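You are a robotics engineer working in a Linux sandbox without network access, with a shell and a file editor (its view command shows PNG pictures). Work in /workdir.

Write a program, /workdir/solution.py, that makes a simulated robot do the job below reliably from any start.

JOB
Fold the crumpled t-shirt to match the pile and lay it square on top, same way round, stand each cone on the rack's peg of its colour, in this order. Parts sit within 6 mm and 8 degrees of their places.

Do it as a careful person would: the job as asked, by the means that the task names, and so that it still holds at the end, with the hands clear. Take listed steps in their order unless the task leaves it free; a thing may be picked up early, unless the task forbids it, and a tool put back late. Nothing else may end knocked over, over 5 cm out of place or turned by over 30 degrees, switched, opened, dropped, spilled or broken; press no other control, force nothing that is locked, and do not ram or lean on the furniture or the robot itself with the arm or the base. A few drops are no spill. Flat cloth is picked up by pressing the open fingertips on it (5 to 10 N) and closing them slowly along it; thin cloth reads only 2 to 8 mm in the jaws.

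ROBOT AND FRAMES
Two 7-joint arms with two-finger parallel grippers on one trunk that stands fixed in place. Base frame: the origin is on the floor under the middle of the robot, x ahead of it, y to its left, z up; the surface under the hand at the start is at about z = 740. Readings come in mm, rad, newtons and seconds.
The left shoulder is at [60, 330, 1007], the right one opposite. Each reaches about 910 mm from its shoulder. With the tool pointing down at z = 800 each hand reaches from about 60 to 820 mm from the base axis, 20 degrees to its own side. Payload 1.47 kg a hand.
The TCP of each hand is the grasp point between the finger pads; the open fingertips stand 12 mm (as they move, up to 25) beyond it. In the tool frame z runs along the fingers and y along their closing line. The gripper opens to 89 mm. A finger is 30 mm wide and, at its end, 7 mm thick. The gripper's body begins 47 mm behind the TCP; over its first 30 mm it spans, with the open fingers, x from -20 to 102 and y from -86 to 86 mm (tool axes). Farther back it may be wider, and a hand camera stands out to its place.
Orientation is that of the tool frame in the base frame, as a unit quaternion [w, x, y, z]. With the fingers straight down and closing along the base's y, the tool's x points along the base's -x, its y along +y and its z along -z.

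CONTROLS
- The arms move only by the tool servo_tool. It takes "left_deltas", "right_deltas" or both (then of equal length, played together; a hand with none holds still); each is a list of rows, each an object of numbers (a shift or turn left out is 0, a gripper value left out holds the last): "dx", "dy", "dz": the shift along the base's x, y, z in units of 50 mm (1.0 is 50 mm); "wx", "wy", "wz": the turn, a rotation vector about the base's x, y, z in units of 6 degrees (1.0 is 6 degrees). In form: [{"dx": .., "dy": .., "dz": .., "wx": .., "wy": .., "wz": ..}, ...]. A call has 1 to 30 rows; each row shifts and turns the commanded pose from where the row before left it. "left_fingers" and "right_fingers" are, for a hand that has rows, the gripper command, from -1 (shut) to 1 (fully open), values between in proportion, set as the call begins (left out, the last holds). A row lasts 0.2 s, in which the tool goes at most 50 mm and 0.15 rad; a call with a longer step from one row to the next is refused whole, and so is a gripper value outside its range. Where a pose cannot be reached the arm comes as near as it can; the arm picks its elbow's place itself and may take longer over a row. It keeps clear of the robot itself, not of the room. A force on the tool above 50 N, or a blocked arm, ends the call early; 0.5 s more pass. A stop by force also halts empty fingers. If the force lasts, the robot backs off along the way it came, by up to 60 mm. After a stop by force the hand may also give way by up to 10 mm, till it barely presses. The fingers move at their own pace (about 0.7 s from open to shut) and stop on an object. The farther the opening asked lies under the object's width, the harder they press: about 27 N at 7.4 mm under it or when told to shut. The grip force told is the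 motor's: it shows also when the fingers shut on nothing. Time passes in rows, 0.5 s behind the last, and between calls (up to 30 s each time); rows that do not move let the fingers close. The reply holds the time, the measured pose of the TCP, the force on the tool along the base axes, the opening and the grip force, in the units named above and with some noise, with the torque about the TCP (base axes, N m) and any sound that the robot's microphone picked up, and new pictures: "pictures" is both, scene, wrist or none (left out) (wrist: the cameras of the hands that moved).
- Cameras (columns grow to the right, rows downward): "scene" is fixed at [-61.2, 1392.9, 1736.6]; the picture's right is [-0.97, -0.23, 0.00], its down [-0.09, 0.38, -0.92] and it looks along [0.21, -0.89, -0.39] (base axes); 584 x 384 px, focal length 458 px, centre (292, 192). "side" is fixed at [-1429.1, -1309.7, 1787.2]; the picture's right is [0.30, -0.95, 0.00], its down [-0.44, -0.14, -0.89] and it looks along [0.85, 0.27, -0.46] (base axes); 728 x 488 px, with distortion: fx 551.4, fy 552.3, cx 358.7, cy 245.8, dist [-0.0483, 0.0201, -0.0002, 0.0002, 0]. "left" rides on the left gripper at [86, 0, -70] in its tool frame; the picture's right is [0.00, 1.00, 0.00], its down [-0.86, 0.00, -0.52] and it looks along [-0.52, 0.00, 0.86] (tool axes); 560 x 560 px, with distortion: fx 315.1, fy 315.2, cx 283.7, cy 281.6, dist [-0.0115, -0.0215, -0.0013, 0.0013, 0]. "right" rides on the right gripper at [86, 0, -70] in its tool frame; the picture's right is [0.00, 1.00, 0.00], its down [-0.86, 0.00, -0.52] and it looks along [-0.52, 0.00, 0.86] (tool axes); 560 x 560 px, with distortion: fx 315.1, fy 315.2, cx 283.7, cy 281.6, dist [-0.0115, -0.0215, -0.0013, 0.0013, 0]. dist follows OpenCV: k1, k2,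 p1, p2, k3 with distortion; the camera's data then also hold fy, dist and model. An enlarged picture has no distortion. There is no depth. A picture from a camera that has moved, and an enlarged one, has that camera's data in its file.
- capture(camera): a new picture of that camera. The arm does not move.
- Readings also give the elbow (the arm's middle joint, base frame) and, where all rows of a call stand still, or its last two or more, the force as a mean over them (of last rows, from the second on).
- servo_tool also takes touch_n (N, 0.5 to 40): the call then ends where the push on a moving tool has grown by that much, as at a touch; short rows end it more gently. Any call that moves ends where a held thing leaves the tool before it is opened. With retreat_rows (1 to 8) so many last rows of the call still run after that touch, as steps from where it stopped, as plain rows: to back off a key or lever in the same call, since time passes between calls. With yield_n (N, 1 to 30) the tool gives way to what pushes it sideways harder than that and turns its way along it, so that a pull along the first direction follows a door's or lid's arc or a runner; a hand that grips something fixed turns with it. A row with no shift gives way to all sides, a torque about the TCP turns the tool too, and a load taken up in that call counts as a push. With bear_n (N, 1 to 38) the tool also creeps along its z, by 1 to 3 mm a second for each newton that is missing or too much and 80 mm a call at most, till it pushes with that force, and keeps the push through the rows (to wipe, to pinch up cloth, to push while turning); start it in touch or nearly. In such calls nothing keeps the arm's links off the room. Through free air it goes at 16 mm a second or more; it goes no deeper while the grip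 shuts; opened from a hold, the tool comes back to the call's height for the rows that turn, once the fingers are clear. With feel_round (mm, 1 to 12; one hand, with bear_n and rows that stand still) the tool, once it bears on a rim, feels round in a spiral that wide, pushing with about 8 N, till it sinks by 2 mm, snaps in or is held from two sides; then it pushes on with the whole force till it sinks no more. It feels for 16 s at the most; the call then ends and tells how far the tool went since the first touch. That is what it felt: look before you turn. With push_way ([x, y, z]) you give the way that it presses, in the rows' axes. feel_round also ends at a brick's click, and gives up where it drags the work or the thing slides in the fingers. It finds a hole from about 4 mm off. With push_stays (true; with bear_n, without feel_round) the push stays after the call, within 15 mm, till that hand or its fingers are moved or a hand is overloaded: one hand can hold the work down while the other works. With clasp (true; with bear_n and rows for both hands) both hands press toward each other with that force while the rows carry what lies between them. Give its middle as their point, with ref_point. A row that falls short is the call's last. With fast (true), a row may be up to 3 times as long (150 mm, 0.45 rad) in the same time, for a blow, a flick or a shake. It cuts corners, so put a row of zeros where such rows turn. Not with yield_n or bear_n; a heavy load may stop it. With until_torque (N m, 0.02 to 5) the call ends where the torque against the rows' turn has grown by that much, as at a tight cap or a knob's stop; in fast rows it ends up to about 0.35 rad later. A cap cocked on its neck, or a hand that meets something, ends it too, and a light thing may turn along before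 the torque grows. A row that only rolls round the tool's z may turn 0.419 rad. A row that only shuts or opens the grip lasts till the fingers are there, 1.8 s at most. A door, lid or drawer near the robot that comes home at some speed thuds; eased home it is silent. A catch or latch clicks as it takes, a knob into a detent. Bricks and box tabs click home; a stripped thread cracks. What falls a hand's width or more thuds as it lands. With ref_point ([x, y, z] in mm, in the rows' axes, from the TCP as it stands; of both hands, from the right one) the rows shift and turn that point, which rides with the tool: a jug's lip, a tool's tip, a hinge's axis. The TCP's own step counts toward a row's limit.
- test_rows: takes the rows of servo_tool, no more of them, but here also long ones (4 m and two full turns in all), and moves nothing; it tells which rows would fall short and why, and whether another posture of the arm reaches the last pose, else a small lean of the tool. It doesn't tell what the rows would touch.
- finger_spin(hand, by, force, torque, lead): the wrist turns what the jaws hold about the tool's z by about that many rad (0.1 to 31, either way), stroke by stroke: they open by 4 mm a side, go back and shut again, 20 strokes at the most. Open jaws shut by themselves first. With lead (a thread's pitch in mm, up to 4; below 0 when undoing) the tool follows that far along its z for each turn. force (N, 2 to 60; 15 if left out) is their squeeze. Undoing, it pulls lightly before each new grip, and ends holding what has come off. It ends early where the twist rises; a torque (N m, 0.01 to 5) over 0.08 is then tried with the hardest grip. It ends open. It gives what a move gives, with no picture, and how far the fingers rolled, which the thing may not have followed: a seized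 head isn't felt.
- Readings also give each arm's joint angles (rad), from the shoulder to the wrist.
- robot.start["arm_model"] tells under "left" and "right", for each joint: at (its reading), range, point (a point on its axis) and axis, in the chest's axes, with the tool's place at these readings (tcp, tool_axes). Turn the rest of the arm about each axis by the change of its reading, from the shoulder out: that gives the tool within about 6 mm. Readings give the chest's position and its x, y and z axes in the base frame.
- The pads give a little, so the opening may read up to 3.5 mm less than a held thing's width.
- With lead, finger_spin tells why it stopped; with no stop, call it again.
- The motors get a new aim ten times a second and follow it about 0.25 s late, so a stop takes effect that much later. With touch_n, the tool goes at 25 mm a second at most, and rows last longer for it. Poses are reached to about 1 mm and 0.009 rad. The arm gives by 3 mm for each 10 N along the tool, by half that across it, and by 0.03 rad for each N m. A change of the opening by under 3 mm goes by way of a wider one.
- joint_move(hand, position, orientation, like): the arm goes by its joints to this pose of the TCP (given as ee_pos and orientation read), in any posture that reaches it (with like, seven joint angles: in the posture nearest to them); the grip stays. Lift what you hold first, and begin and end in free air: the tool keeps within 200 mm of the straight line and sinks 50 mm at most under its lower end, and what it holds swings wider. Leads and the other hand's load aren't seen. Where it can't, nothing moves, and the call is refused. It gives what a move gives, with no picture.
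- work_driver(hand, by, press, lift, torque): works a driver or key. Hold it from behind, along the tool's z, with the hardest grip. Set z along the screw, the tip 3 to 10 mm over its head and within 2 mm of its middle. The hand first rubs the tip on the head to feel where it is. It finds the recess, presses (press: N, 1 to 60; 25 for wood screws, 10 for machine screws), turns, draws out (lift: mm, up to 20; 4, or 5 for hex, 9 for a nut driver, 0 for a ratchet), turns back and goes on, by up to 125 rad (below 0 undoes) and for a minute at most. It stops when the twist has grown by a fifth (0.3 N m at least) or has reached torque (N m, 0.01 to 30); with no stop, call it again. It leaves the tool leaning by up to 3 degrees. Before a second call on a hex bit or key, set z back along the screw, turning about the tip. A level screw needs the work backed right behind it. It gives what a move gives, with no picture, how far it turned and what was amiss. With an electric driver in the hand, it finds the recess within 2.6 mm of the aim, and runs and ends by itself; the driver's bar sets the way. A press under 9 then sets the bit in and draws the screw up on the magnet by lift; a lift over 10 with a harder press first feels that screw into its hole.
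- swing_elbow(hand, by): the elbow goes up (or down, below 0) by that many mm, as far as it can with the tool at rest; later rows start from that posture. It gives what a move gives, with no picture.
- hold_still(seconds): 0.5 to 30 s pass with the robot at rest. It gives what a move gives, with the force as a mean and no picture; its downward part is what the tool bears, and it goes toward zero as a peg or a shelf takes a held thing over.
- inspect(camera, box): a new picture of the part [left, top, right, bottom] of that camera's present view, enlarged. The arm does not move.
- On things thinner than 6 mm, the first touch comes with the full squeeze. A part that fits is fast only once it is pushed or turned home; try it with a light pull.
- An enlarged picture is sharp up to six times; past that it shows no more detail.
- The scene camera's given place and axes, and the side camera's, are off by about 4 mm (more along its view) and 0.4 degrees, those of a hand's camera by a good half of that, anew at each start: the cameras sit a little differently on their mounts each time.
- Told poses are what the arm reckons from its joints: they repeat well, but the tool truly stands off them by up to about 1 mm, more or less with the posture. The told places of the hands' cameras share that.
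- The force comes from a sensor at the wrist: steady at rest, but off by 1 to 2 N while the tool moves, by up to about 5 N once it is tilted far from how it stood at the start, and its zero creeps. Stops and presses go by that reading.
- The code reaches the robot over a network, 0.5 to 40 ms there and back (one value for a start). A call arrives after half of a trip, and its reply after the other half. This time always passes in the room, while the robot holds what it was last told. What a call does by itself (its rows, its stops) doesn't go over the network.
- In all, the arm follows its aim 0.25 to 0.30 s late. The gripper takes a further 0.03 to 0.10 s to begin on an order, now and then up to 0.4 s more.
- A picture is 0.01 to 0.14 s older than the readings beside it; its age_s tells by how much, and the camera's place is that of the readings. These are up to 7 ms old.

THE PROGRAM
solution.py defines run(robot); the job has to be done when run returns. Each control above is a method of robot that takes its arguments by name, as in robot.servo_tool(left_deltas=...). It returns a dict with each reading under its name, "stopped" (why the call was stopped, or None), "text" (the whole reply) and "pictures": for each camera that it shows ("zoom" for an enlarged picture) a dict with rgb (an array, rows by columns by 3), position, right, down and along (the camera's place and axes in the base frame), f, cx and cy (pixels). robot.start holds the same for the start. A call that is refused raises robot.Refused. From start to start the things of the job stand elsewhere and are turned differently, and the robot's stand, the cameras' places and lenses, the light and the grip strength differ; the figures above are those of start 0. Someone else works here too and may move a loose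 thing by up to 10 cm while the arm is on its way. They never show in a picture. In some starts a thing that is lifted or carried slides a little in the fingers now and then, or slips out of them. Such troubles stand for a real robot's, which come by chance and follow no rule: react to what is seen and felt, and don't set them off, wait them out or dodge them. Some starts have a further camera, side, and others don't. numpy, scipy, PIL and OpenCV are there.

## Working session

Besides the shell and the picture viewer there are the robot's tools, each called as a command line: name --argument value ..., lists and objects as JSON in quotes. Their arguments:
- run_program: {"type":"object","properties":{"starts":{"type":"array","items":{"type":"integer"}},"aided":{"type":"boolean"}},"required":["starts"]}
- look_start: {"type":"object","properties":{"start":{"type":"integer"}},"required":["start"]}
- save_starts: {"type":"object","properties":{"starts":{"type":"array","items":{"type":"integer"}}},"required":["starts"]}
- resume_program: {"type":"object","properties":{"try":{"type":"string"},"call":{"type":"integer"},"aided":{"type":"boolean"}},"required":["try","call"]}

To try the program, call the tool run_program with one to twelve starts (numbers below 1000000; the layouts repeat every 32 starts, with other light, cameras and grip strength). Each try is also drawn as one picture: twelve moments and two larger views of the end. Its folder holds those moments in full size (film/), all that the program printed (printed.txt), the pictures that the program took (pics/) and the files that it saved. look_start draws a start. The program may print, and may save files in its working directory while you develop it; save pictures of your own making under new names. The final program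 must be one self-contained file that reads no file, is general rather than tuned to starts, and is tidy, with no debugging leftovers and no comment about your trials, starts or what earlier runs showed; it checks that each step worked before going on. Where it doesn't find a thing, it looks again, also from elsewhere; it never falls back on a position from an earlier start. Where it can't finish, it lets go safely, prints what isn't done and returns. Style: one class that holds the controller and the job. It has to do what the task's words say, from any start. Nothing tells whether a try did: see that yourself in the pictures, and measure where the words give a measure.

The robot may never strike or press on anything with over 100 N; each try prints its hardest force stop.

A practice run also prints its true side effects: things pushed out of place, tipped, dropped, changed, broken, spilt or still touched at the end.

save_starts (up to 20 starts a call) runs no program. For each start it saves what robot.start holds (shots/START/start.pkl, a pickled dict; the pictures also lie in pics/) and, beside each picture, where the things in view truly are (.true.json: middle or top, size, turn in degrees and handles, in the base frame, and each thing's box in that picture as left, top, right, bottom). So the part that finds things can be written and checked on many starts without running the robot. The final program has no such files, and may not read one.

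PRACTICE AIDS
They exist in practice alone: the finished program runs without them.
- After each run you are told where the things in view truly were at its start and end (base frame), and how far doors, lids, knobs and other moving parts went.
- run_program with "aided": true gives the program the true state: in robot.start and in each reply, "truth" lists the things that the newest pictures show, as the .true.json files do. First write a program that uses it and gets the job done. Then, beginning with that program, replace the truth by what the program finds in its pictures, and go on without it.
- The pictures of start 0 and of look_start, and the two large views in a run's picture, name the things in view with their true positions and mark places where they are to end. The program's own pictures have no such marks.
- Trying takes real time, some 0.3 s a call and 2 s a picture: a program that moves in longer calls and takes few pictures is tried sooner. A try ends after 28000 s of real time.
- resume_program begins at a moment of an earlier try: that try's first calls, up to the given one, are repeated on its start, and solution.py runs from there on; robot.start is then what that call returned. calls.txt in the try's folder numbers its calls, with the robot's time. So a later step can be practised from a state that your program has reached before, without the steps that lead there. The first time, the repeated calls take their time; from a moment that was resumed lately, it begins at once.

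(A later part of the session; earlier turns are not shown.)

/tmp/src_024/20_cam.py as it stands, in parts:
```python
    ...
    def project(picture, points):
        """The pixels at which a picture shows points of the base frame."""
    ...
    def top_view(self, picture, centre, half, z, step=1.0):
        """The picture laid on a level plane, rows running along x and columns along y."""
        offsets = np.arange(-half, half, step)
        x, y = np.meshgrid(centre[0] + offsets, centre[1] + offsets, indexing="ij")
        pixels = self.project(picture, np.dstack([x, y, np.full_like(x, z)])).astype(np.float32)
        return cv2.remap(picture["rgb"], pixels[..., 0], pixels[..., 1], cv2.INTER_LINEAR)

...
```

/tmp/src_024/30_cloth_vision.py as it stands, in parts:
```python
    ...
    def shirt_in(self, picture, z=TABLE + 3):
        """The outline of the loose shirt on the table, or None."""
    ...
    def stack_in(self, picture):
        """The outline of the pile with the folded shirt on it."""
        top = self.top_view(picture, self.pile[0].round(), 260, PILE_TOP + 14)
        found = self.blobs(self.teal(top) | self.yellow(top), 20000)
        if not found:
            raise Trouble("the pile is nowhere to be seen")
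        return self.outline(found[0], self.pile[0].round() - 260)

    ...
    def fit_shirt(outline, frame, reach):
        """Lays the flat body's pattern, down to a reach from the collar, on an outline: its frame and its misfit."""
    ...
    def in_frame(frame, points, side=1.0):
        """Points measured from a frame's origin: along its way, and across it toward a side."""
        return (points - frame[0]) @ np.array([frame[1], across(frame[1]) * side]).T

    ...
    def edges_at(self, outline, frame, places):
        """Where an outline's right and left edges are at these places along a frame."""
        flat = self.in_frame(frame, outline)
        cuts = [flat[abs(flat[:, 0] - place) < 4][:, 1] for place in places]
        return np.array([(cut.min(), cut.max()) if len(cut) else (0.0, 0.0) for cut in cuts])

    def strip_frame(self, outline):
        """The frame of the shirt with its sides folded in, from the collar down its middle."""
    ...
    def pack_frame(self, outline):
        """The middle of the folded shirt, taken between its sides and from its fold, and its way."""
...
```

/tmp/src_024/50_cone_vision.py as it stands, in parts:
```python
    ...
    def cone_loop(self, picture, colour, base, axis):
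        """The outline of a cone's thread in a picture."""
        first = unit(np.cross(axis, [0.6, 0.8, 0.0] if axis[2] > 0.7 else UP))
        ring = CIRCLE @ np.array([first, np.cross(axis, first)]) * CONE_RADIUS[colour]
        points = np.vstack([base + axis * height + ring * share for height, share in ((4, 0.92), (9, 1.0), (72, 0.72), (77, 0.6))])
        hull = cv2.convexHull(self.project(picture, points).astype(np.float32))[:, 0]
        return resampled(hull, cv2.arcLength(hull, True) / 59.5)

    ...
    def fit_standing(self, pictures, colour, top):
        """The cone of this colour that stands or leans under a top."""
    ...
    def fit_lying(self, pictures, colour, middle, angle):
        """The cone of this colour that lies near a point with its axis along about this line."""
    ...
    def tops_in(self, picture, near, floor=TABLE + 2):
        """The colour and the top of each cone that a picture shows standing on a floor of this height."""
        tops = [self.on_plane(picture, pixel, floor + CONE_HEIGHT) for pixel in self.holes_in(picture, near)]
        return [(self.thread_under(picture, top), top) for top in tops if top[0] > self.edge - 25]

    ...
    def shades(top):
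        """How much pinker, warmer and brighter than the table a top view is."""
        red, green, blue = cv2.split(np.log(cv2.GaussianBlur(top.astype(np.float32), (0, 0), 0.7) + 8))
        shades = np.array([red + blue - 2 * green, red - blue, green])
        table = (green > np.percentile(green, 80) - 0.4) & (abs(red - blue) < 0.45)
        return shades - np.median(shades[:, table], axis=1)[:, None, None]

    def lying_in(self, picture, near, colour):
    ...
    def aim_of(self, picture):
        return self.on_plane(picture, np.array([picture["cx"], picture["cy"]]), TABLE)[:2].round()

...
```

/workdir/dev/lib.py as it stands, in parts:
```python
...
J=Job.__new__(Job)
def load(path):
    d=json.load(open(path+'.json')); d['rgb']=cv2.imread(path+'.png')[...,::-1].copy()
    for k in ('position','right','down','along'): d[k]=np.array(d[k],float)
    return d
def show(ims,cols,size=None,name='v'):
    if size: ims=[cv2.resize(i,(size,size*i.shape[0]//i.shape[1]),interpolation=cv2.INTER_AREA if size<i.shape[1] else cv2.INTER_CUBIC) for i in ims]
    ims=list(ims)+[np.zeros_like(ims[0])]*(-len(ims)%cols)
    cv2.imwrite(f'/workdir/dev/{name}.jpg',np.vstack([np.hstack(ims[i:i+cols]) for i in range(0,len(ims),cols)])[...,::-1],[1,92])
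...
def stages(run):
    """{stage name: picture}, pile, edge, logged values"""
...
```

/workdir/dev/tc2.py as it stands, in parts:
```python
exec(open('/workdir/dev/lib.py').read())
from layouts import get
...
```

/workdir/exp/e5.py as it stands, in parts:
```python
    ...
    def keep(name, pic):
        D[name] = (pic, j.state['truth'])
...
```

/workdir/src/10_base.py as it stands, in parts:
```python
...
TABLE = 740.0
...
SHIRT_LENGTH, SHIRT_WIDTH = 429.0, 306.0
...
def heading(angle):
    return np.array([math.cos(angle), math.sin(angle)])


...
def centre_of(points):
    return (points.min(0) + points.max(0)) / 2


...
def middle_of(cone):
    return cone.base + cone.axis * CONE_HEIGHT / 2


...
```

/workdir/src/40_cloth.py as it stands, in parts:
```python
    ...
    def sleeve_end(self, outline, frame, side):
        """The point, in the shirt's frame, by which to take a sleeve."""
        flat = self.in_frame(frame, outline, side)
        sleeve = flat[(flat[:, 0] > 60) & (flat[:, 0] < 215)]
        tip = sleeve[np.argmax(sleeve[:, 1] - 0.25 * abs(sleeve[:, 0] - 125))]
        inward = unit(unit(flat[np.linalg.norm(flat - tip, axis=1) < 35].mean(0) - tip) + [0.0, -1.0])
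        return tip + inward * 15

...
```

View /workdir/dev/v.jpg

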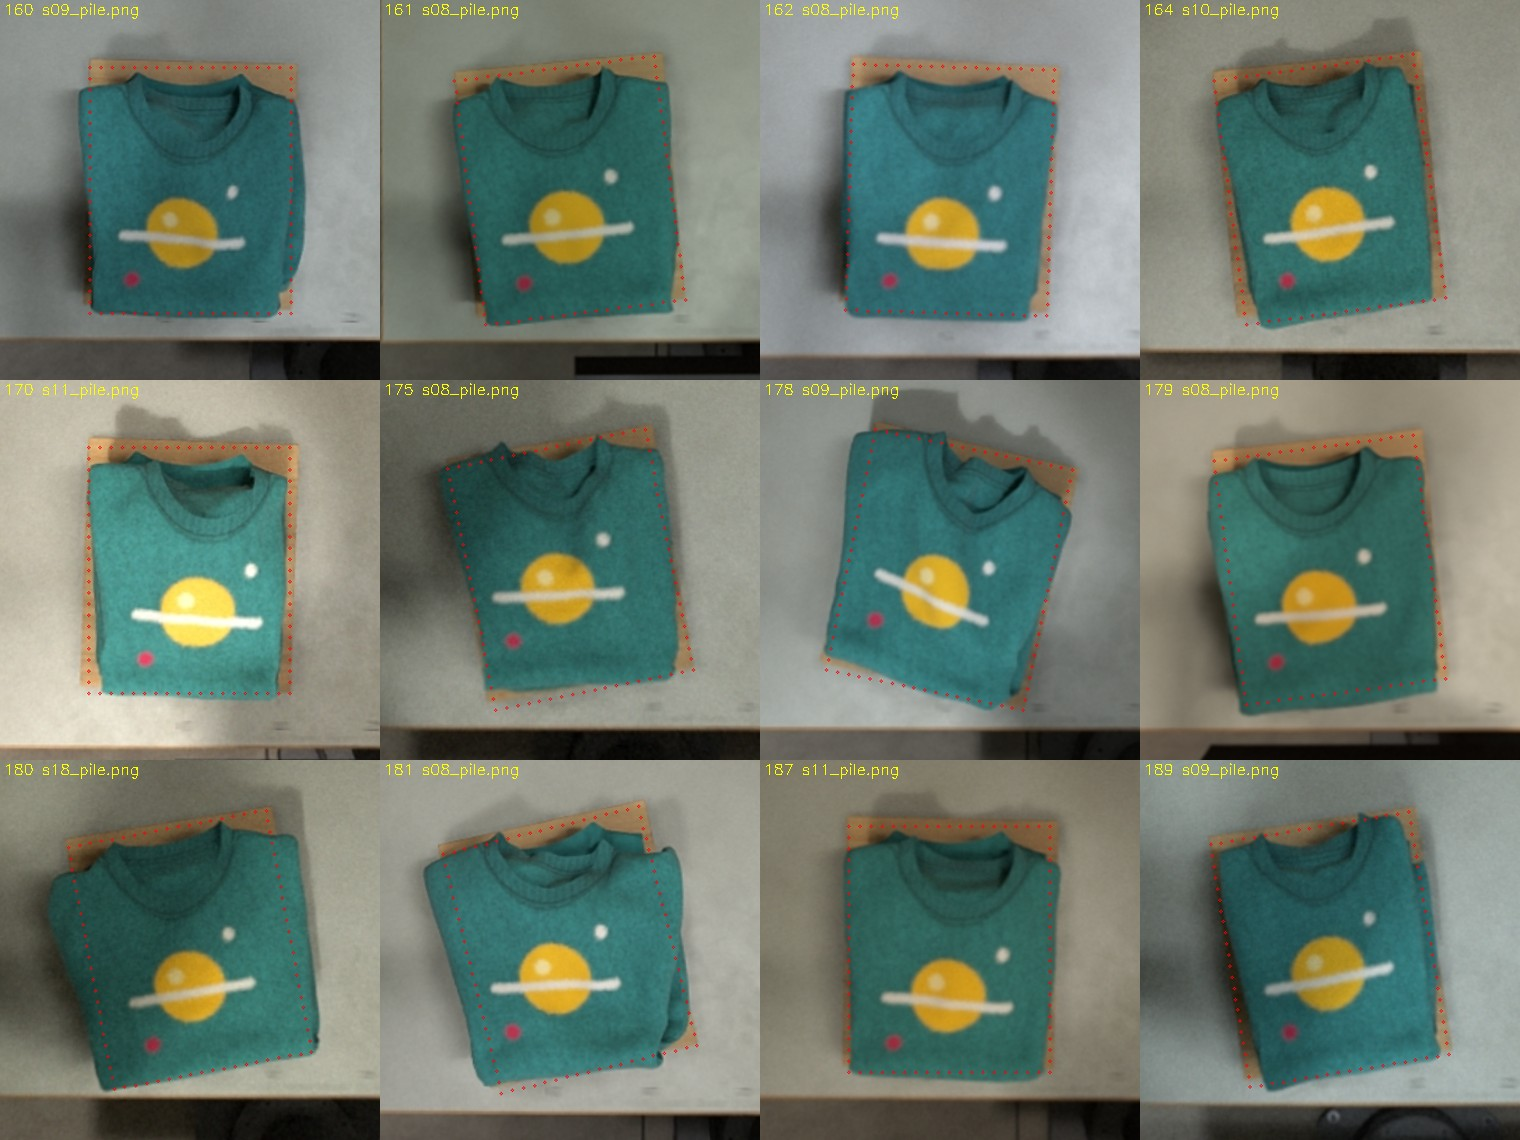

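```bash
cd /workdir; grep -n -B9 -m2 "in the fingers' way" runs/025_start161/log.txt | cut -c1-200; grep -n -B16 -m1 "can't be made out" runs/025_start161/log.txt | cut -c1-130; grep -n "TROUBLE" runs/025_start161/log.txt | head; ls runs/025_start161/pics | grep png | tr '\n' ' '; cat runs/025_start161/pics/000_right.true.json 2>/dev/null | head -c 100; python3 -c "
import json
for t in json.load(open('/workdir/shots/1/pics/000_right.true.json'))['things']: print({k:v for k,v in t.items() if k!='box'})"
```

```text
270-#247 se3 t448 | R 572,-298,819 y-180 l-0,0 w49.6 F0,-0,0 J2.1,-1.5,-1.5  
271-#248 se5 t450 | R 573,-298,949 y-180 l-0,0 w49.6 F0,-0,-0 J2.1,-1.3,-1.3  
272-#249 se5 t451 | R 248,-241,944 y-112 l0,-0 w88.8 F-0,-0,0 J1.8,-1.7,-0.8  
273-#250 ca0 t451  
274-#251 se11 t454 | R 232,-290,905 y-180 l11,0 w57.7 F-0,0,-0 J1.2,-1.9,-0.6  
275-#252 ca0 t454  
276-#253 se2 t456 | R 220,-291,875 y-180 l11,-0 w57.7 F0,-0,-0 J1.1,-2.0,-0.7  ['right SHORT: row 2 (row 2: joint 2, 4 at its end (1 is at the shoulder); short by 11.0 mm and 0.0 ra']
277-#254 se15 t457 | R 222,-291,873 y-180 l11,-0 w57.7 F0,-0,0 J1.2,-2.0,-0.8  ['right SHORT: row 2 (row 2: joint 2, 4 at its end (1 is at the shoulder); short by 6.0 mm and 0.0 rad']
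278-#255 se3 t458 | R 222,-290,972 y-180 l11,-0 w57.7 F0,-0,0 J1.4,-1.7,-0.4  
279:== TROUBLE something is in the fingers' way at the red cone
--
310-#286 ca0 t499  
311-== TROUBLE the white cone can't be made out
312-#287 se6 t502 | R 286,-269,945 y-155 l0,-0 w88.5 F-0,-0,0 J0.2,-0.9,0.0  
313-#288 ca0 t502  
314-#289 se11 t506 | R 231,-291,905 y-224 l11,-0 w57.7 F0,0,0 J0.0,-1.6,0.3  
315-#290 ca0 t506  
316-#291 se2 t508 | R 220,-291,876 y-224 l11,-1 w57.7 F0,-0,0 J1.2,-2.0,-0.7  ['right SHORT: row 2 (row 2: joint 2, 4 at its end (1 is at the shoulder); short by 11.0 mm and 0.0 ra']
317-#292 se15 t509 | R 222,-291,872 y-223 l11,-1 w57.7 F0,-0,-0 J1.2,-2.0,-0.8  ['right SHORT: row 2 (row 2: joint 2, 4 at its end (1 is at the shoulder); short by 6.0 mm and 0.0 rad']
318-#293 se3 t510 | R 222,-291,972 y-223 l11,-1 w57.7 F0,-0,0 J1.4,-1.7,-0.4  
319:== TROUBLE something is in the fingers' way at the red cone
295-#271 se4 t480 | R 555,-227,827 y-205 l-0,-0 w31.6 F0,-0,-0 J2.2,-1.2,-1.6  
296-#272 se17 t482 | R 555,-227,820 y-205 l-0,-0 w31.6 F-0,0,0 J2.2,-1.2,-1.6 STOP stopped in row 6 (right hand): the force on the
297-#273 se1 t483 | R 555,-227,821 y-205 l-0,-0 w31.6 F0,-0,-0 J2.2,-1.2,-1.6  
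298-#274 se3 t484 | R 555,-227,821 y-205 l-0,-0 w49.6 F0,-0,0 J2.2,-1.2,-1.6  
299-#275 se6 t486 | R 556,-227,951 y-205 l-0,-0 w49.6 F0,-0,0 J2.2,-1.1,-1.4  
300-#276 se3 t487 | R 540,-319,915 y-249 l0,-0 w88.5 F0,-0,0 J1.9,-1.0,-1.4  
301-#277 jo0 t490 | R 540,-319,915 y-249 l0,-0 w88.5 F0,0,0 J0.0,0.1,-0.0  
302-#278 ca0 t490  
303-#279 se3 t492 | R 566,-299,916 y-214 l0,-0 w88.5 F0,0,-0 J0.0,0.2,0.0  
304-#280 ca0 t492  
305-#281 se5 t495 | R 290,-301,1190 y-180 l29,-0 w88.5 F0,-0,0 J0.1,-1.1,0.0  
306-#282 ca0 t495  
307-#283 se7 t497 | R 266,-551,915 y-283 l0,-0 w88.5 F0,-0,0 J-0.6,-0.5,-0.2  
308-#284 ca0 t497  
309-#285 se5 t499 | R 507,-340,916 y-248 l-0,-0 w88.5 F0,-0,0 J-0.2,-0.0,0.2  
310-#286 ca0 t499  
311:== TROUBLE the white cone can't be made out
279:== TROUBLE something is in the fingers' way at the red cone
311:== TROUBLE the white cone can't be made out
319:== TROUBLE something is in the fingers' way at the red cone
331:== TROUBLE the white cone can't be made out
339:== TROUBLE something is in the fingers' way at the red cone
391:== TROUBLE something is in the fingers' way at the red cone
424:== TROUBLE the cloth was not caught
448:== TROUBLE the cloth was not caught
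472:== TROUBLE the cloth was not caught
496:== TROUBLE the cloth was not caught
000_left.png 000_right.png 000_scene.png 000_side.png 002_left.png 004_left.png 007_right.png 009_right.png 011_right.png 014_right.png 016_right.png 019_right.png 021_right.png 024_right.png 042_right.png 044_right.png 046_right.png 065_right.png 067_right.png 087_right.png 089_right.png 106_right.png 109_left.png 121_left.png 140_left.png 160_left.png 182_left.png 208_left.png 230_left.png 232_left.png 245_left.png 247_left.png 250_right.png 253_right.png 261_right.png 272_right.png 274_right.png 282_right.png 293_right.png 295_right.png 300_right.png 302_right.png 311_right.png 322_right.png 325_right.png 327_right.png 329_right.png 331_right.png 333_right.png 335_right.png 341_right.png 343_right.png 346_right.png 348_right.png 350_right.png 352_right.png 354_right.png 360_right.png 362_right.png 364_right.png 366_right.png 369_right.png 384_right.png 387_right.png 395_right.png 405_right.png 407_right.png 414_right.png 416_right.png 418_right.png 420_left.png 441_left.png 461_left.png 482_left.png 503_left.png 524_left.png 545_left.png 566_left.png 568_left.png 570_left.png 572_right.png {'name': 'teal t-shirt', 'centre': [686.0, 506.0, 772.0], 'corners': [[596.0, 575.0, 744.0], [710.0, 381.0, 748.0], [774.0, 443.0, 742.0], [635.0, 617.0, 743.0]], 'top_z': 851.0, 'own_corners': [[607.0, 517.0, 741.0], [680.0, 511.0, 741.0], [715.0, 399.0, 741.0], [647.0, 592.0, 741.0]], 'lies_open': 0.21, 'neck': [763.0, 467.0, 745.0]}
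{'name': 'peg rack', 'centre': [551.0, -276.0, 768.0], 'size': [205.0, 125.0, 56.0], 'yaw': -137.0, 'tilt': 0, 'foot_top_z': [740.0, 796.0]}
{'name': 'batch thread cone', 'centre': [236.0, -291.0, 786.0], 'size': [42.0, 42.0, 85.0], 'yaw': 62.0, 'tilt': 11, 'foot_top_z': [739.0, 833.0]}
{'name': 'batch thread cone', 'centre': [270.0, -145.0, 782.0], 'size': [41.0, 41.0, 85.0], 'yaw': -52.0, 'tilt': 0, 'foot_top_z': [740.0, 825.0]}
{'name': 'batch thread cone', 'centre': [311.0, -154.0, 756.0], 'size': [39.0, 39.0, 85.0], 'yaw': 4.0, 'tilt': 94, 'foot_top_z': [726.0, 786.0]}
{'name': 'batch thread cone', 'centre': [364.0, -531.0, 782.0], 'size': [38.0, 38.0, 85.0], 'yaw': 146.0, 'tilt': 0, 'foot_top_z': [740.0, 825.0]}
{'name': 'batch thread cone', 'centre': [279.0, -499.0, 755.0], 'size': [36.0, 36.0, 85.0], 'yaw': 179.0, 'tilt': 94, 'foot_top_z': [731.0, 779.0]}
{'name': 'thread board', 'centre': [317.0, -325.0, 743.0], 'size': [205.0, 125.0, 6.0], 'yaw': -90.0, 'tilt': 0, 'foot_top_z': [740.0, 746.0]}
{'name': 'folded teal t-shirt', 'centre': [360.0, 468.0, 798.0], 'size': [189.0, 229.0, 21.0], 'yaw': -85.0, 'tilt': 0, 'foot_top_z': [787.0, 808.0]}
{'name': 'folded teal t-shirt', 'centre': [366.0, 467.0, 777.0], 'size': [189.0, 229.0, 21.0], 'yaw': -84.0, 'tilt': 0, 'foot_top_z': [764.0, 789.0]}
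{'name': 'folded teal t-shirt', 'centre': [364.0, 469.0, 756.0], 'size': [189.0, 229.0, 21.0], 'yaw': -86.0, 'tilt': 0, 'foot_top_z': [746.0, 767.0]}
{'name': 't-shirt board', 'centre': [364.0, 468.0, 743.0], 'size': [220.0, 260.0, 6.0], 'yaw': -85.0, 'tilt': 0, 'foot_top_z': [740.0, 746.0]}
```

```bash
cd /workdir; python3 - <<'PY'
exec(open('dev/lib.py').read())
J.edge=200.; J.camera_error=np.zeros(3)
ims=[]
for n in ['016','325','327','329','331','333','335','346','348','350','352','354']:
    p=load(f'runs/025_start161/pics/{n}_right'); near=J.aim_of(p)
    tops=J.tops_in(p,near); ly=J.lying_in(p,near,'white')
    print(n,[(c,t[:2].round().tolist()) for c,t in tops if c=='white'],[(middle_of(c)[:2].round().tolist(),round(c.score,2)) for c in ly])
    im=p['rgb'].copy()
    for c in ly: cv2.polylines(im,[J.cone_loop(p,*c[:3]).astype(np.int32)],True,(255,0,0),1)
    for c,t in tops:
        if c=='white': cv2.circle(im,tuple(J.project(p,t).astype(int).tolist()),14,(255,0,255),1)
    cv2.putText(im,n,(4,20),0,0.7,(255,255,0),2); ims.append(im)
show(ims[:8],4,380)
PY
```

```text
016 [] [([280.0, -500.0], np.float64(0.4)), ([520.0, -289.0], np.float64(0.39))]
325 [] []
327 [] [([280.0, -500.0], np.float64(0.41))]
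329 [] [([487.0, -289.0], np.float64(0.54))]
331 [] []
333 [('white', [304.0, -397.0])] [([283.0, -502.0], np.float64(0.42))]
335 [] []
346 [] []
348 [] [([281.0, -500.0], np.float64(0.38)), ([520.0, -289.0], np.float64(0.39))]
350 [] []
352 [] [([281.0, -503.0], np.float64(0.42))]
354 [('white', [282.0, -390.0])] [([282.0, -505.0], np.float64(0.34))]
```

View /workdir/dev/v.jpg

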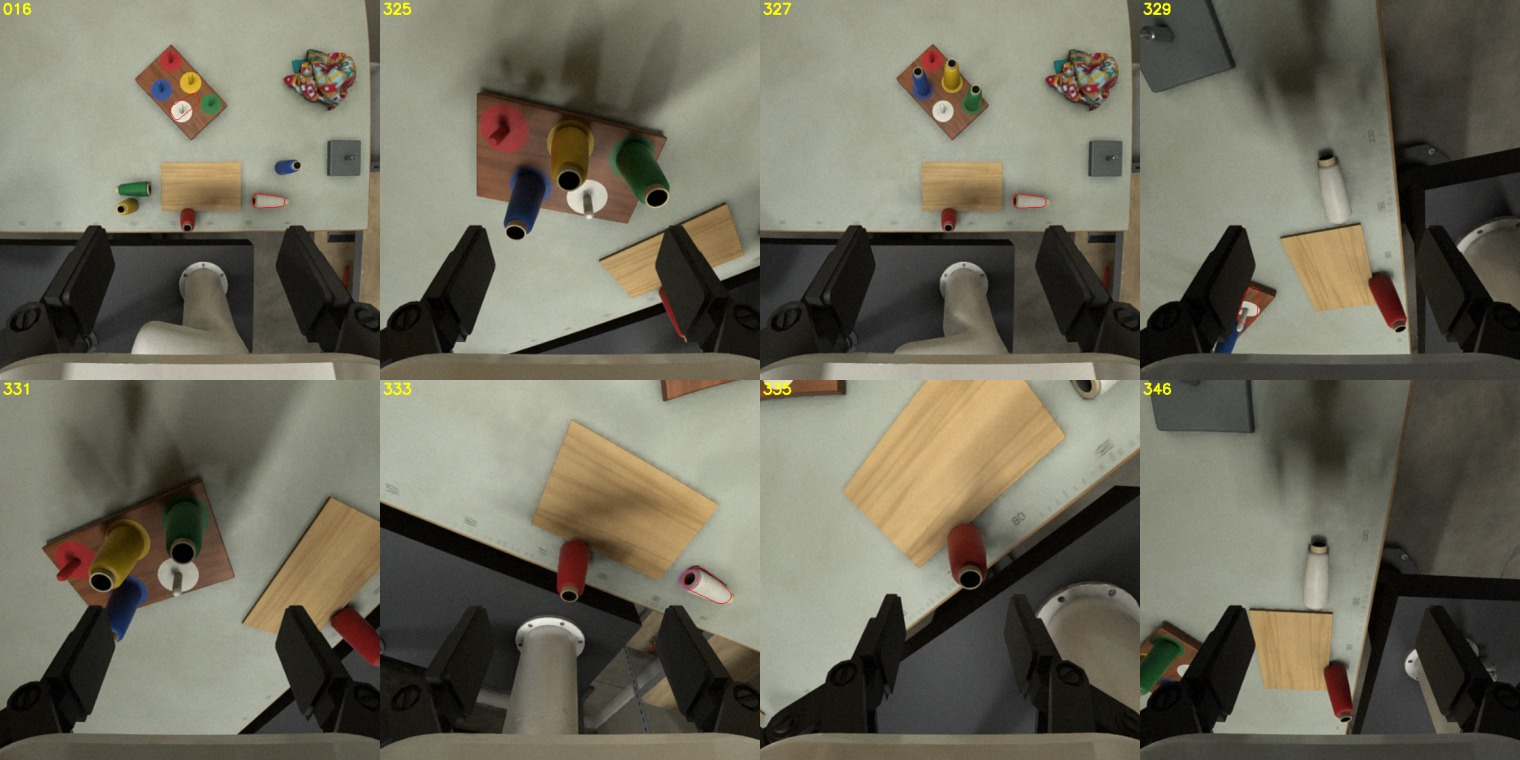

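```bash
cd /workdir; python3 - <<'PY'
exec(open('dev/lib.py').read())
J.edge=200.; J.camera_error=np.zeros(3)
lay={}
for n in range(32):
    seen={}
    for f in glob.glob(f'shots/{n}/pics/*.true.json'):
        for t in json.load(open(f))['things']:
            if t['name']=='batch thread cone': seen[int(t['size'][0])]=t
    lay[n]=seen
    ly={k:(t['centre'][:2],t['tilt']) for k,t in seen.items() if t['tilt']>3}
    near=min(math.hypot(t['centre'][0]-60,t['centre'][1]+330) for t in seen.values()) if seen else 0
    print(n,len(seen),round(near),{ {42:'R',41:'Y',39:'G',38:'B',36:'W'}[k]:v[1] for k,v in ly.items()},end=' | ')
pickle.dump(lay,open('/tmp/lay.pkl','wb'))
print()
ims=[]
for n in ['329','346','333','354']:
    p=load(f'runs/025_start161/pics/{n}_right'); near=J.aim_of(p)
    c=J.fit_lying([p],'white',np.array([279.,-499]),math.pi/2); print(n,middle_of(c).round(),round(c.score,2), [(cc,round(J.fit_standing([p],cc,t).score,2)) for cc,t in J.tops_in(p,near)])
    top=J.top_view(p,near,400,TABLE+17,2.5); pink,warm,bright=J.shades(top)
    ims+= [top, np.dstack([(pink>0.03),(abs(warm)<0.15),(bright>-0.25)]).astype(np.uint8)*255]
show(ims,4,380)
PY
```

```text
0 5 247 {} | 1 5 180 {'R': 11, 'G': 94, 'W': 94} | 2 5 211 {} | 3 5 258 {} | 4 5 319 {} | 5 5 286 {'R': 10, 'Y': 13} | 6 5 334 {} | 7 5 200 {'R': 16} | 8 5 314 {} | 9 5 295 {'R': 10, 'Y': 12} | 10 5 224 {} | 11 5 229 {} | 12 5 212 {} | 13 5 329 {'R': 11, 'G': 94} | 14 5 255 {'R': 12, 'G': 11} | 15 5 321 {'Y': 11} | 16 5 294 {} | 17 5 324 {'B': 94} | 18 5 242 {'R': 13, 'G': 94} | 19 5 187 {} | 20 5 252 {'G': 94, 'W': 94} | 21 5 368 {} | 22 5 298 {} | 23 5 316 {'R': 11} | 24 5 364 {} | 25 5 234 {'R': 10} | 26 5 318 {'G': 94, 'B': 94} | 27 5 215 {} | 28 5 204 {'W': 82} | 29 5 325 {'R': 10, 'G': 11} | 30 5 248 {'R':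 11} | 31 5 286 {'Y': 94} | 
329 [ 278. -491.  755.] 0.32 []
346 [ 279. -502.  755.] 0.3 []
333 [ 282. -502.  755.] 0.45 [('red', np.float64(0.74)), ('white', np.float64(0.2))]
354 [ 282. -498.  755.] 0.34 [('red', np.float64(0.75)), ('white', np.float64(0.31))]
```

View /workdir/dev/v.jpg

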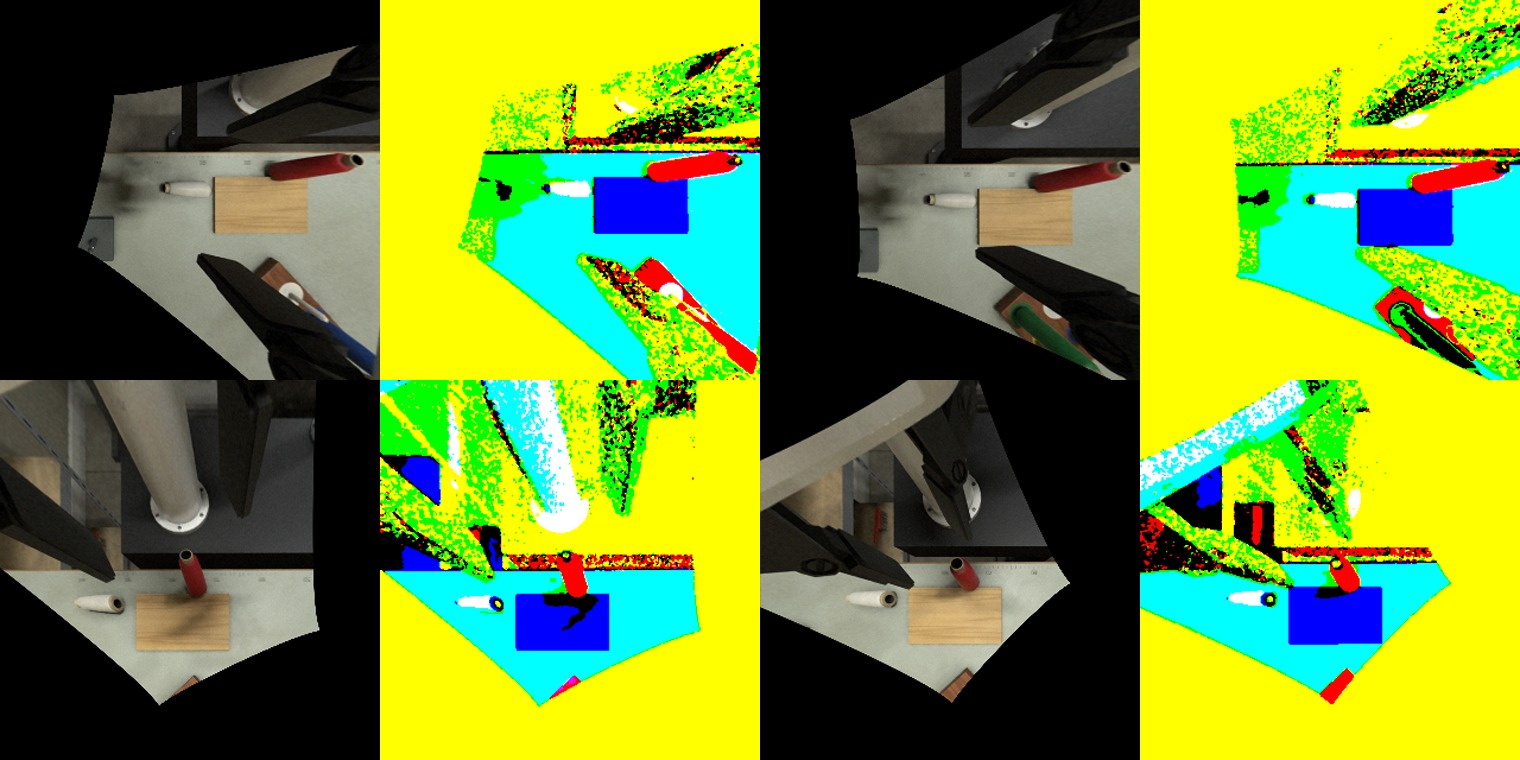

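```bash
cd /workdir; python3 - <<'PY'
import glob,cv2,numpy as np,re,os
ims=[]
for s,sel in (('180',slice(0,18)),):
    for f in sorted(glob.glob(f'runs/025_start{s}/s[0-9]*.png'))[sel]:
        im=cv2.resize(cv2.imread(f),(300,300),interpolation=cv2.INTER_AREA); cv2.putText(im,s+' '+os.path.basename(f)[:-4],(3,14),0,0.5,(0,255,255),1); ims.append(im)
ims+=[np.zeros_like(ims[0])]*(-len(ims)%6)
cv2.imwrite('dev/v.jpg',np.vstack([np.hstack(ims[i:i+6]) for i in range(0,len(ims),6)]),[1,90])
PY
grep -B7 "TROUBLE" runs/025_start180/log.txt | cut -c1-210; grep -E "^(== s|pile)" runs/025_start180/log.txt | cut -c1-120
```

```text
#95 se1 t151 | L 871,228,770 y212 l34,21 w2.1 F-0,0,3 J0.4,1.3,-0.4  
#96 se3 t153 | L 870,228,780 y212 l34,21 w2.1 F-0,-0,0 J0.4,1.3,-0.4  
#97 se30 t159 | L 584,-135,964 y30 l6,-4 w1.0 F0,-0,0 J0.5,0.8,0.5  
#98 se8 t162 | L 422,-232,768 y11 l0,0 w0.3 F0,0,1 J0.7,1.0,0.5  
#99 se2 t163 | L 422,-232,769 y11 l0,0 w39.2 F0,-0,0 J0.7,1.0,0.5  
#100 se4 t165 | L 422,-232,913 y11 l0,0 w39.2 F0,0,-0 J0.7,0.8,0.6  
#101 se26 t170 | L 299,621,1101 y215 l0,0 w39.5 F0,0,-0 J-0.7,-0.3,-0.2  
== TROUBLE the cloth got away
--
#190 se1 t354 | L 738,148,768 y165 l-0,0 w36.0 F1,0,1 J0.1,1.1,0.4  
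#191 se2 t355 | L 739,148,767 y165 l0,-0 w36.0 F-1,1,6 J0.1,1.1,0.4  
#192 se1 t356 | L 738,146,767 y165 l0,-0 w0.0 F0,-1,5 J0.1,1.1,0.4  
#193 se3 t358 | L 737,148,777 y165 l-0,0 w0.0 F0,0,-0 J0.1,1.1,0.4  
#194 se1 t359 | L 737,148,777 y165 l-0,0 w41.6 F1,0,-0 J0.1,1.1,0.4  
#195 se1 t360 | L 737,148,777 y165 l-0,0 w15.7 F0,0,-0 J0.1,1.1,0.4 | R 502,-146,779 y-85 l0,0 w16.1 F0,0,-0 J0.9,0.4,-0.6  
#196 se7 t362 | L 735,148,947 y165 l5,-1 w15.7 F0,0,-0 J0.1,0.9,0.4 | R 502,-146,949 y-85 l0,0 w16.1 F0,0,-0 J1.0,0.1,-0.6  
== TROUBLE the cloth was not caught
pile (array([455.45800781, 242.07807922]), array([0.98282304, 0.18455047])) 301.7 -121.92972657274134 -91.92972657274134
== s01_unravel {'centre': [793.0, 303.0, 772.0], 'lies_open': 0.2, 'top_z': 851.0}
== s02_unravel {'centre': [614.0, -67.0, 754.0], 'lies_open': 0.44, 'top_z': 802.0}
== s03_spread {'centre': [546.0, -138.0, 753.0], 'lies_open': 0.37, 'top_z': 783.0}
== s04_spread {'centre': [629.0, -97.0, 745.0], 'lies_open': 0.89, 'top_z': 767.0}
== s05_fold_sleeves {'centre': [543.0, -114.0, 745.0], 'lies_open': 0.92, 'top_z': 773.0}
== s06_unravel {'centre': [543.0, -114.0, 745.0], 'lies_open': 0.92, 'top_z': 773.0}
== s07_spread {'centre': [573.0, -100.0, 755.0], 'lies_open': 0.34, 'top_z': 786.0}
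== s08_spread {'centre': [676.0, -58.0, 748.0], 'lies_open': 0.57, 'top_z': 777.0}
== s09_spread {'centre': [676.0, -55.0, 748.0], 'lies_open': 0.57, 'top_z': 775.0}
== s10_spread {'centre': [634.0, -95.0, 747.0], 'lies_open': 0.59, 'top_z': 767.0}
== s11_spread {'centre': [640.0, -81.0, 746.0], 'lies_open': 0.72, 'top_z': 770.0}
== s12_fold_sleeves {'centre': [548.0, -130.0, 746.0], 'lies_open': 0.87, 'top_z': 772.0}
== s13_spread {'centre': [548.0, -130.0, 746.0], 'lies_open': 0.87, 'top_z': 772.0}
== s14_fold_sleeves {'centre': [536.0, -117.0, 745.0], 'lies_open': 0.92, 'top_z': 773.0}
== s15_fold_up {'centre': [536.0, -119.0, 748.0], 'lies_open': 0.55, 'top_z': 791.0}
== s16_fold_up {'centre': [538.0, -117.0, 749.0], 'lies_open': 0.52, 'top_z': 790.0}
== s17_stack {'centre': [659.0, -112.0, 753.0], 'lies_open': 0.29, 'top_z': 782.0}
== s18_pile {'centre': [445.0, 238.0, 821.0], 'lies_open': 0.31, 'top_z': 853.0}
```

View /workdir/dev/v.jpg

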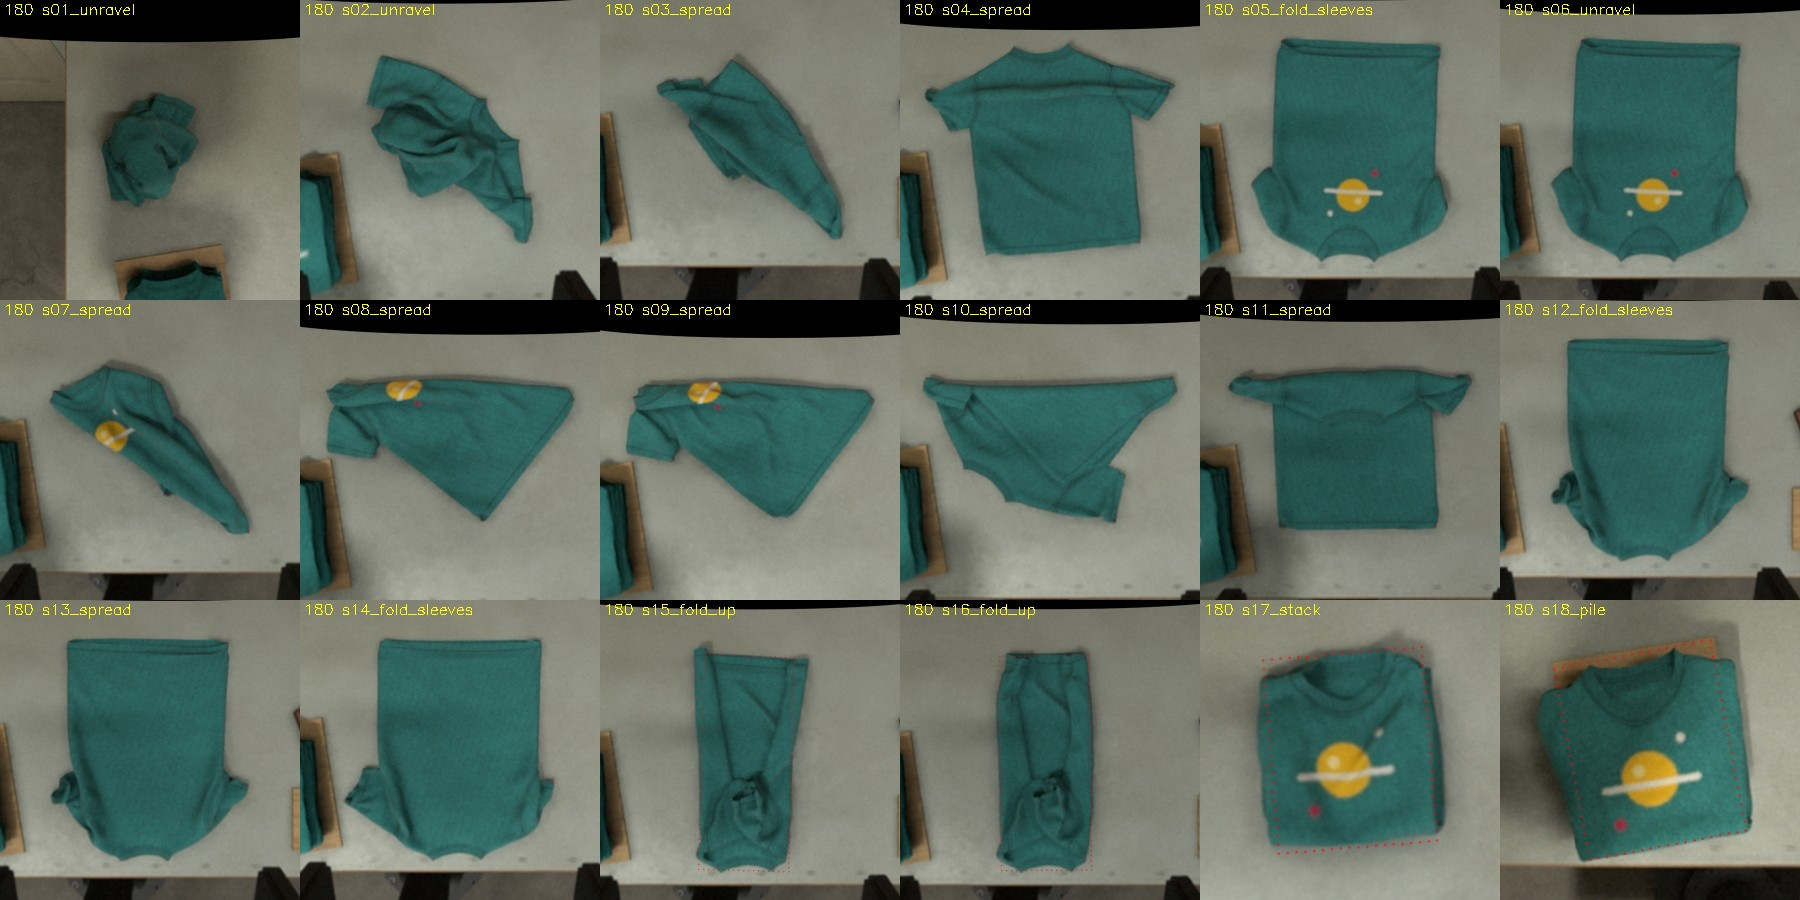

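```bash
cd /workdir; cat > /tmp/t5.py <<'PY'
exec(open('dev/lib.py').read())
rows=[]; keep={}
for run in sorted(glob.glob('runs/02[345]_*')):
    try: j,out,info=stages(run)
    except Exception as e: continue
    names=list(out); piles=[n for n in names if n.endswith('_pile')]
    if not piles: continue
    names=names[:names.index(piles[0])+1]
    last=lambda suffix:[n for n in names if n.endswith(suffix)][-1]
    try: fs,fu,st=last('fold_sleeves'),last('fold_up'),last('stack')
    except IndexError: print(run,names); continue
    fu1=names[names.index(fs)+1]
    o=j.shirt_in(out[fs]); f,mis=j.fit_shirt(o,(np.array([o[:,0].max()-SHIRT_LENGTH,centre_of(o)[1]]),heading(0.)),SHIRT_LENGTH)
    flat=j.in_frame(f,o)
    from scipy.spatial import cKDTree
    sh=[cKDTree(flat).query([44,s*143])[0] for s in (1,-1)]
    sl=[j.sleeve_end(o,f,s) for s in (1,-1)]
    e=j.edges_at(o,f,[230,260])
    o2=j.shirt_in(out[fu]); f2=j.strip_frame(o2); w=np.ptp(j.edges_at(o2,f2,[40,80,130,180,230,290,350,400]),axis=1)
    o3=j.shirt_in(out[st],TABLE+14); f3=j.pack_frame(o3); pk=np.ptp(j.in_frame(f3,o3),axis=0)
    on=np.ptp(j.in_frame(j.pile,j.stack_in(out[piles[0]])),axis=0)
    keep[run]=dict(j=j,flat=out[fs],strip=out[fu],pack=out[st],pile=out[piles[0]],f=f,f2=f2,f3=f3,on=on)
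    rows.append((on[1],'%s on %3.0f pack %3.0f | strip %s | mis %2.0f sh %2.0f %2.0f sleeve %3.0f,%3.0f %3.0f,%3.0f waist %s'%(run[5:8]+run[-4:],on[1],pk[1],w.round().astype(int).tolist(),mis,*sh,*sl[0],*sl[1],np.ptp(e,axis=1).round().astype(int).tolist())))
for _,r in sorted(rows): print(r)
pickle.dump({k:{a:b for a,b in v.items() if a!='j'}|{'pile_f':v['j'].pile} for k,v in keep.items()},open('/tmp/keep.pkl','wb'))
PY
python3 /tmp/t5.py
```

```text
025t170 on 174 pack 171 | strip [170, 166, 160, 156, 155, 157, 155, 149] | mis 11 sh  2  1 sleeve 145,191 128,186 waist [316, 317]
025t164 on 176 pack 183 | strip [161, 160, 153, 149, 147, 149, 149, 137] | mis  8 sh  2  1 sleeve 141,171 118,163 waist [310, 310]
025t189 on 184 pack 176 | strip [154, 155, 151, 148, 147, 148, 158, 168] | mis  9 sh  6  4 sleeve 125,167 100,170 waist [315, 316]
023t101 on 188 pack 183 | strip [166, 166, 158, 156, 156, 167, 169, 161] | mis 13 sh  5  3 sleeve 133,181 132,196 waist [320, 321]
025t162 on 190 pack 185 | strip [162, 165, 162, 161, 165, 166, 167, 166] | mis 12 sh  1  3 sleeve 124,166 125,175 waist [317, 317]
025t187 on 190 pack 173 | strip [164, 167, 165, 165, 169, 169, 163, 154] | mis  7 sh  3  0 sleeve 136,189 146,185 waist [310, 310]
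023t126 on 191 pack 177 | strip [143, 150, 154, 160, 167, 176, 172, 159] | mis  8 sh  5  0 sleeve 139,177 117,177 waist [317, 317]
024t134 on 192 pack 176 | strip [172, 171, 168, 164, 162, 162, 158, 146] | mis 11 sh  4  2 sleeve 141,169 130,197 waist [317, 317]
025t179 on 192 pack 182 | strip [161, 171, 167, 164, 164, 167, 170, 166] | mis  8 sh  2  2 sleeve 145,192 129,181 waist [311, 312]
025t161 on 192 pack 178 | strip [165, 170, 167, 163, 163, 161, 162, 162] | mis  8 sh  0  3 sleeve 155,185 141,199 waist [320, 320]
023t108 on 194 pack 190 | strip [165, 174, 171, 173, 175, 179, 169, 146] | mis  9 sh  0  1 sleeve 123,185 126,175 waist [317, 317]
025t175 on 196 pack 180 | strip [164, 166, 160, 158, 156, 159, 156, 160] | mis  7 sh  1  2 sleeve 127,171 124,183 waist [315, 315]
023t107 on 200 pack 190 | strip [183, 179, 172, 164, 164, 165, 163, 153] | mis 12 sh  4  2 sleeve 160,184 144,189 waist [317, 318]
025t160 on 200 pack 180 | strip [169, 170, 163, 161, 159, 160, 160, 155] | mis  6 sh  1  1 sleeve 144,198 127,173 waist [311, 310]
023t124 on 201 pack 191 | strip [176, 174, 171, 167, 166, 166, 164, 155] | mis  6 sh  0  1 sleeve 143,188 123,171 waist [312, 311]
023t105 on 202 pack 187 | strip [146, 152, 154, 163, 170, 177, 168, 150] | mis  7 sh  1  1 sleeve 152,186 141,182 waist [315, 313]
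025t178 on 203 pack 194 | strip [166, 165, 163, 160, 157, 162, 162, 159] | mis 15 sh  1  2 sleeve 143,188 127,195 waist [321, 321]
023t118 on 204 pack 193 | strip [150, 159, 164, 168, 175, 180, 180, 173] | mis 10 sh 10  3 sleeve 126,165 142,186 waist [316, 317]
023t109 on 204 pack 195 | strip [149, 162, 164, 168, 175, 181, 173, 152] | mis 10 sh  3  1 sleeve 132,165 126,172 waist [315, 314]
023t110 on 212 pack 184 | strip [164, 169, 167, 168, 172, 169, 159, 148] | mis 14 sh  2  1 sleeve 129,177 125,173 waist [318, 318]
025t181 on 222 pack 197 | strip [171, 170, 162, 159, 156, 161, 168, 159] | mis 11 sh  1  5 sleeve 163,188 115,211 waist [318, 317]
025t180 on 228 pack 205 | strip [178, 177, 183, 184, 187, 189, 184, 165] | mis 16 sh  8  1 sleeve 112,206 131,176 waist [318, 319]
024t149 on 231 pack 197 | strip [182, 181, 178, 178, 179, 178, 167, 152] | mis 17 sh  8  1 sleeve 110,194 124,200 waist [323, 323]
```

```bash
cd /workdir; python3 - <<'PY'
import glob,cv2,numpy as np,re,os
ims=[]
for s,sel in (('178',slice(10,20)),('181',slice(3,8))):
    for f in sorted(glob.glob(f'runs/025_start{s}/s[0-9]*.png'))[sel]:
        im=cv2.resize(cv2.imread(f),(380,380),interpolation=cv2.INTER_AREA); cv2.putText(im,s+' '+os.path.basename(f)[:-4],(3,14),0,0.5,(0,255,255),1); ims.append(im)
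ims+=[np.zeros_like(ims[0])]*(-len(ims)%5)
cv2.imwrite('dev/v.jpg',np.vstack([np.hstack(ims[i:i+5]) for i in range(0,len(ims),5)]),[1,90])
PY
grep -B5 -A3 "passed" runs/025_start178/log.txt | cut -c1-290; grep -A400 "FORCED" runs/025_start178/log.txt | grep -E "^(== s|pile)"  | cut -c1-120; grep ^pile runs/025_start178/log.txt
```

```text
#402 se9 t679 | R 301,-619,1099 y-214 l0,-0 w16.1 F0,-0,-1 J-0.4,-0.4,-0.4  
#403 se5 t681 | L 518,80,1189 y180 l16,0 w88.7 F-0,0,1 J0.9,0.0,-0.3 | R 300,-620,1100 y-214 l-0,0 w16.1 F0,-0,-0 J-0.4,-0.4,-0.4  
#404 ca0 t681  
== s15_spread {'centre': [584.0, 148.0, 747.0], 'lies_open': 0.78, 'top_z': 776.0}
#405 se9 t685 | L 452,325,996 y235 l0,-0 w88.7 F-0,0,1 J0.6,-0.3,-0.5 | R 734,-6,994 y-136 l15,13 w16.1 F1,-0,-1 J0.3,0.8,0.2  
#406 se6 t687 | L 450,327,771 y235 l-1,0 w23.6 F-0,-0,1 J0.5,0.2,-0.5 | R 740,-0,772 y-135 l10,10 w23.9 F1,0,2 J0.3,1.1,0.2 STOP stopped in row 6 (left hand): the force on the tool passed its limit at 50 N (the readings 
#407 se2 t688 | L 451,326,771 y235 l-1,0 w23.9 F-3,0,8 J0.6,0.2,-0.5 | R 742,0,772 y-135 l10,10 w23.9 F-1,-1,6 J0.3,1.1,0.2  
#408 se1 t690 | L 450,327,771 y235 l-1,0 w2.5 F-4,1,10 J0.5,0.2,-0.5 | R 742,2,771 y-135 l10,10 w3.7 F-1,0,5 J0.4,1.1,0.2  
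#409 se3 t692 | L 451,327,782 y235 l-1,-0 w2.5 F0,0,1 J0.6,0.1,-0.5 | R 741,0,781 y-135 l10,10 w3.7 F0,-0,-1 J0.3,1.1,0.2  
== s10_pile {'centre': [466.0, 454.0, 823.0], 'lies_open': 0.27, 'top_z': 850.0}
== s11_pile {'centre': [466.0, 454.0, 823.0], 'lies_open': 0.28, 'top_z': 849.0}
== s12_spread {'centre': [507.0, 73.0, 754.0], 'lies_open': 0.43, 'top_z': 786.0}
== s13_spread {'centre': [637.0, 132.0, 748.0], 'lies_open': 0.63, 'top_z': 771.0}
== s14_spread {'centre': [663.0, 142.0, 753.0], 'lies_open': 0.46, 'top_z': 785.0}
== s15_spread {'centre': [584.0, 148.0, 747.0], 'lies_open': 0.78, 'top_z': 776.0}
== s16_spread {'centre': [650.0, 142.0, 746.0], 'lies_open': 0.69, 'top_z': 770.0}
== s17_spread {'centre': [642.0, 153.0, 747.0], 'lies_open': 0.7, 'top_z': 770.0}
== s18_fold_sleeves {'centre': [545.0, 112.0, 745.0], 'lies_open': 0.91, 'top_z': 772.0}
== s19_last {'centre': [545.0, 112.0, 745.0], 'lies_open': 0.91, 'top_z': 772.0}
pile (array([467.95507812, 443.79156494]), array([ 0.98064519, -0.19579329])) 302.2 78.70226295479205 163.70226295479205 121.76716122932282
```

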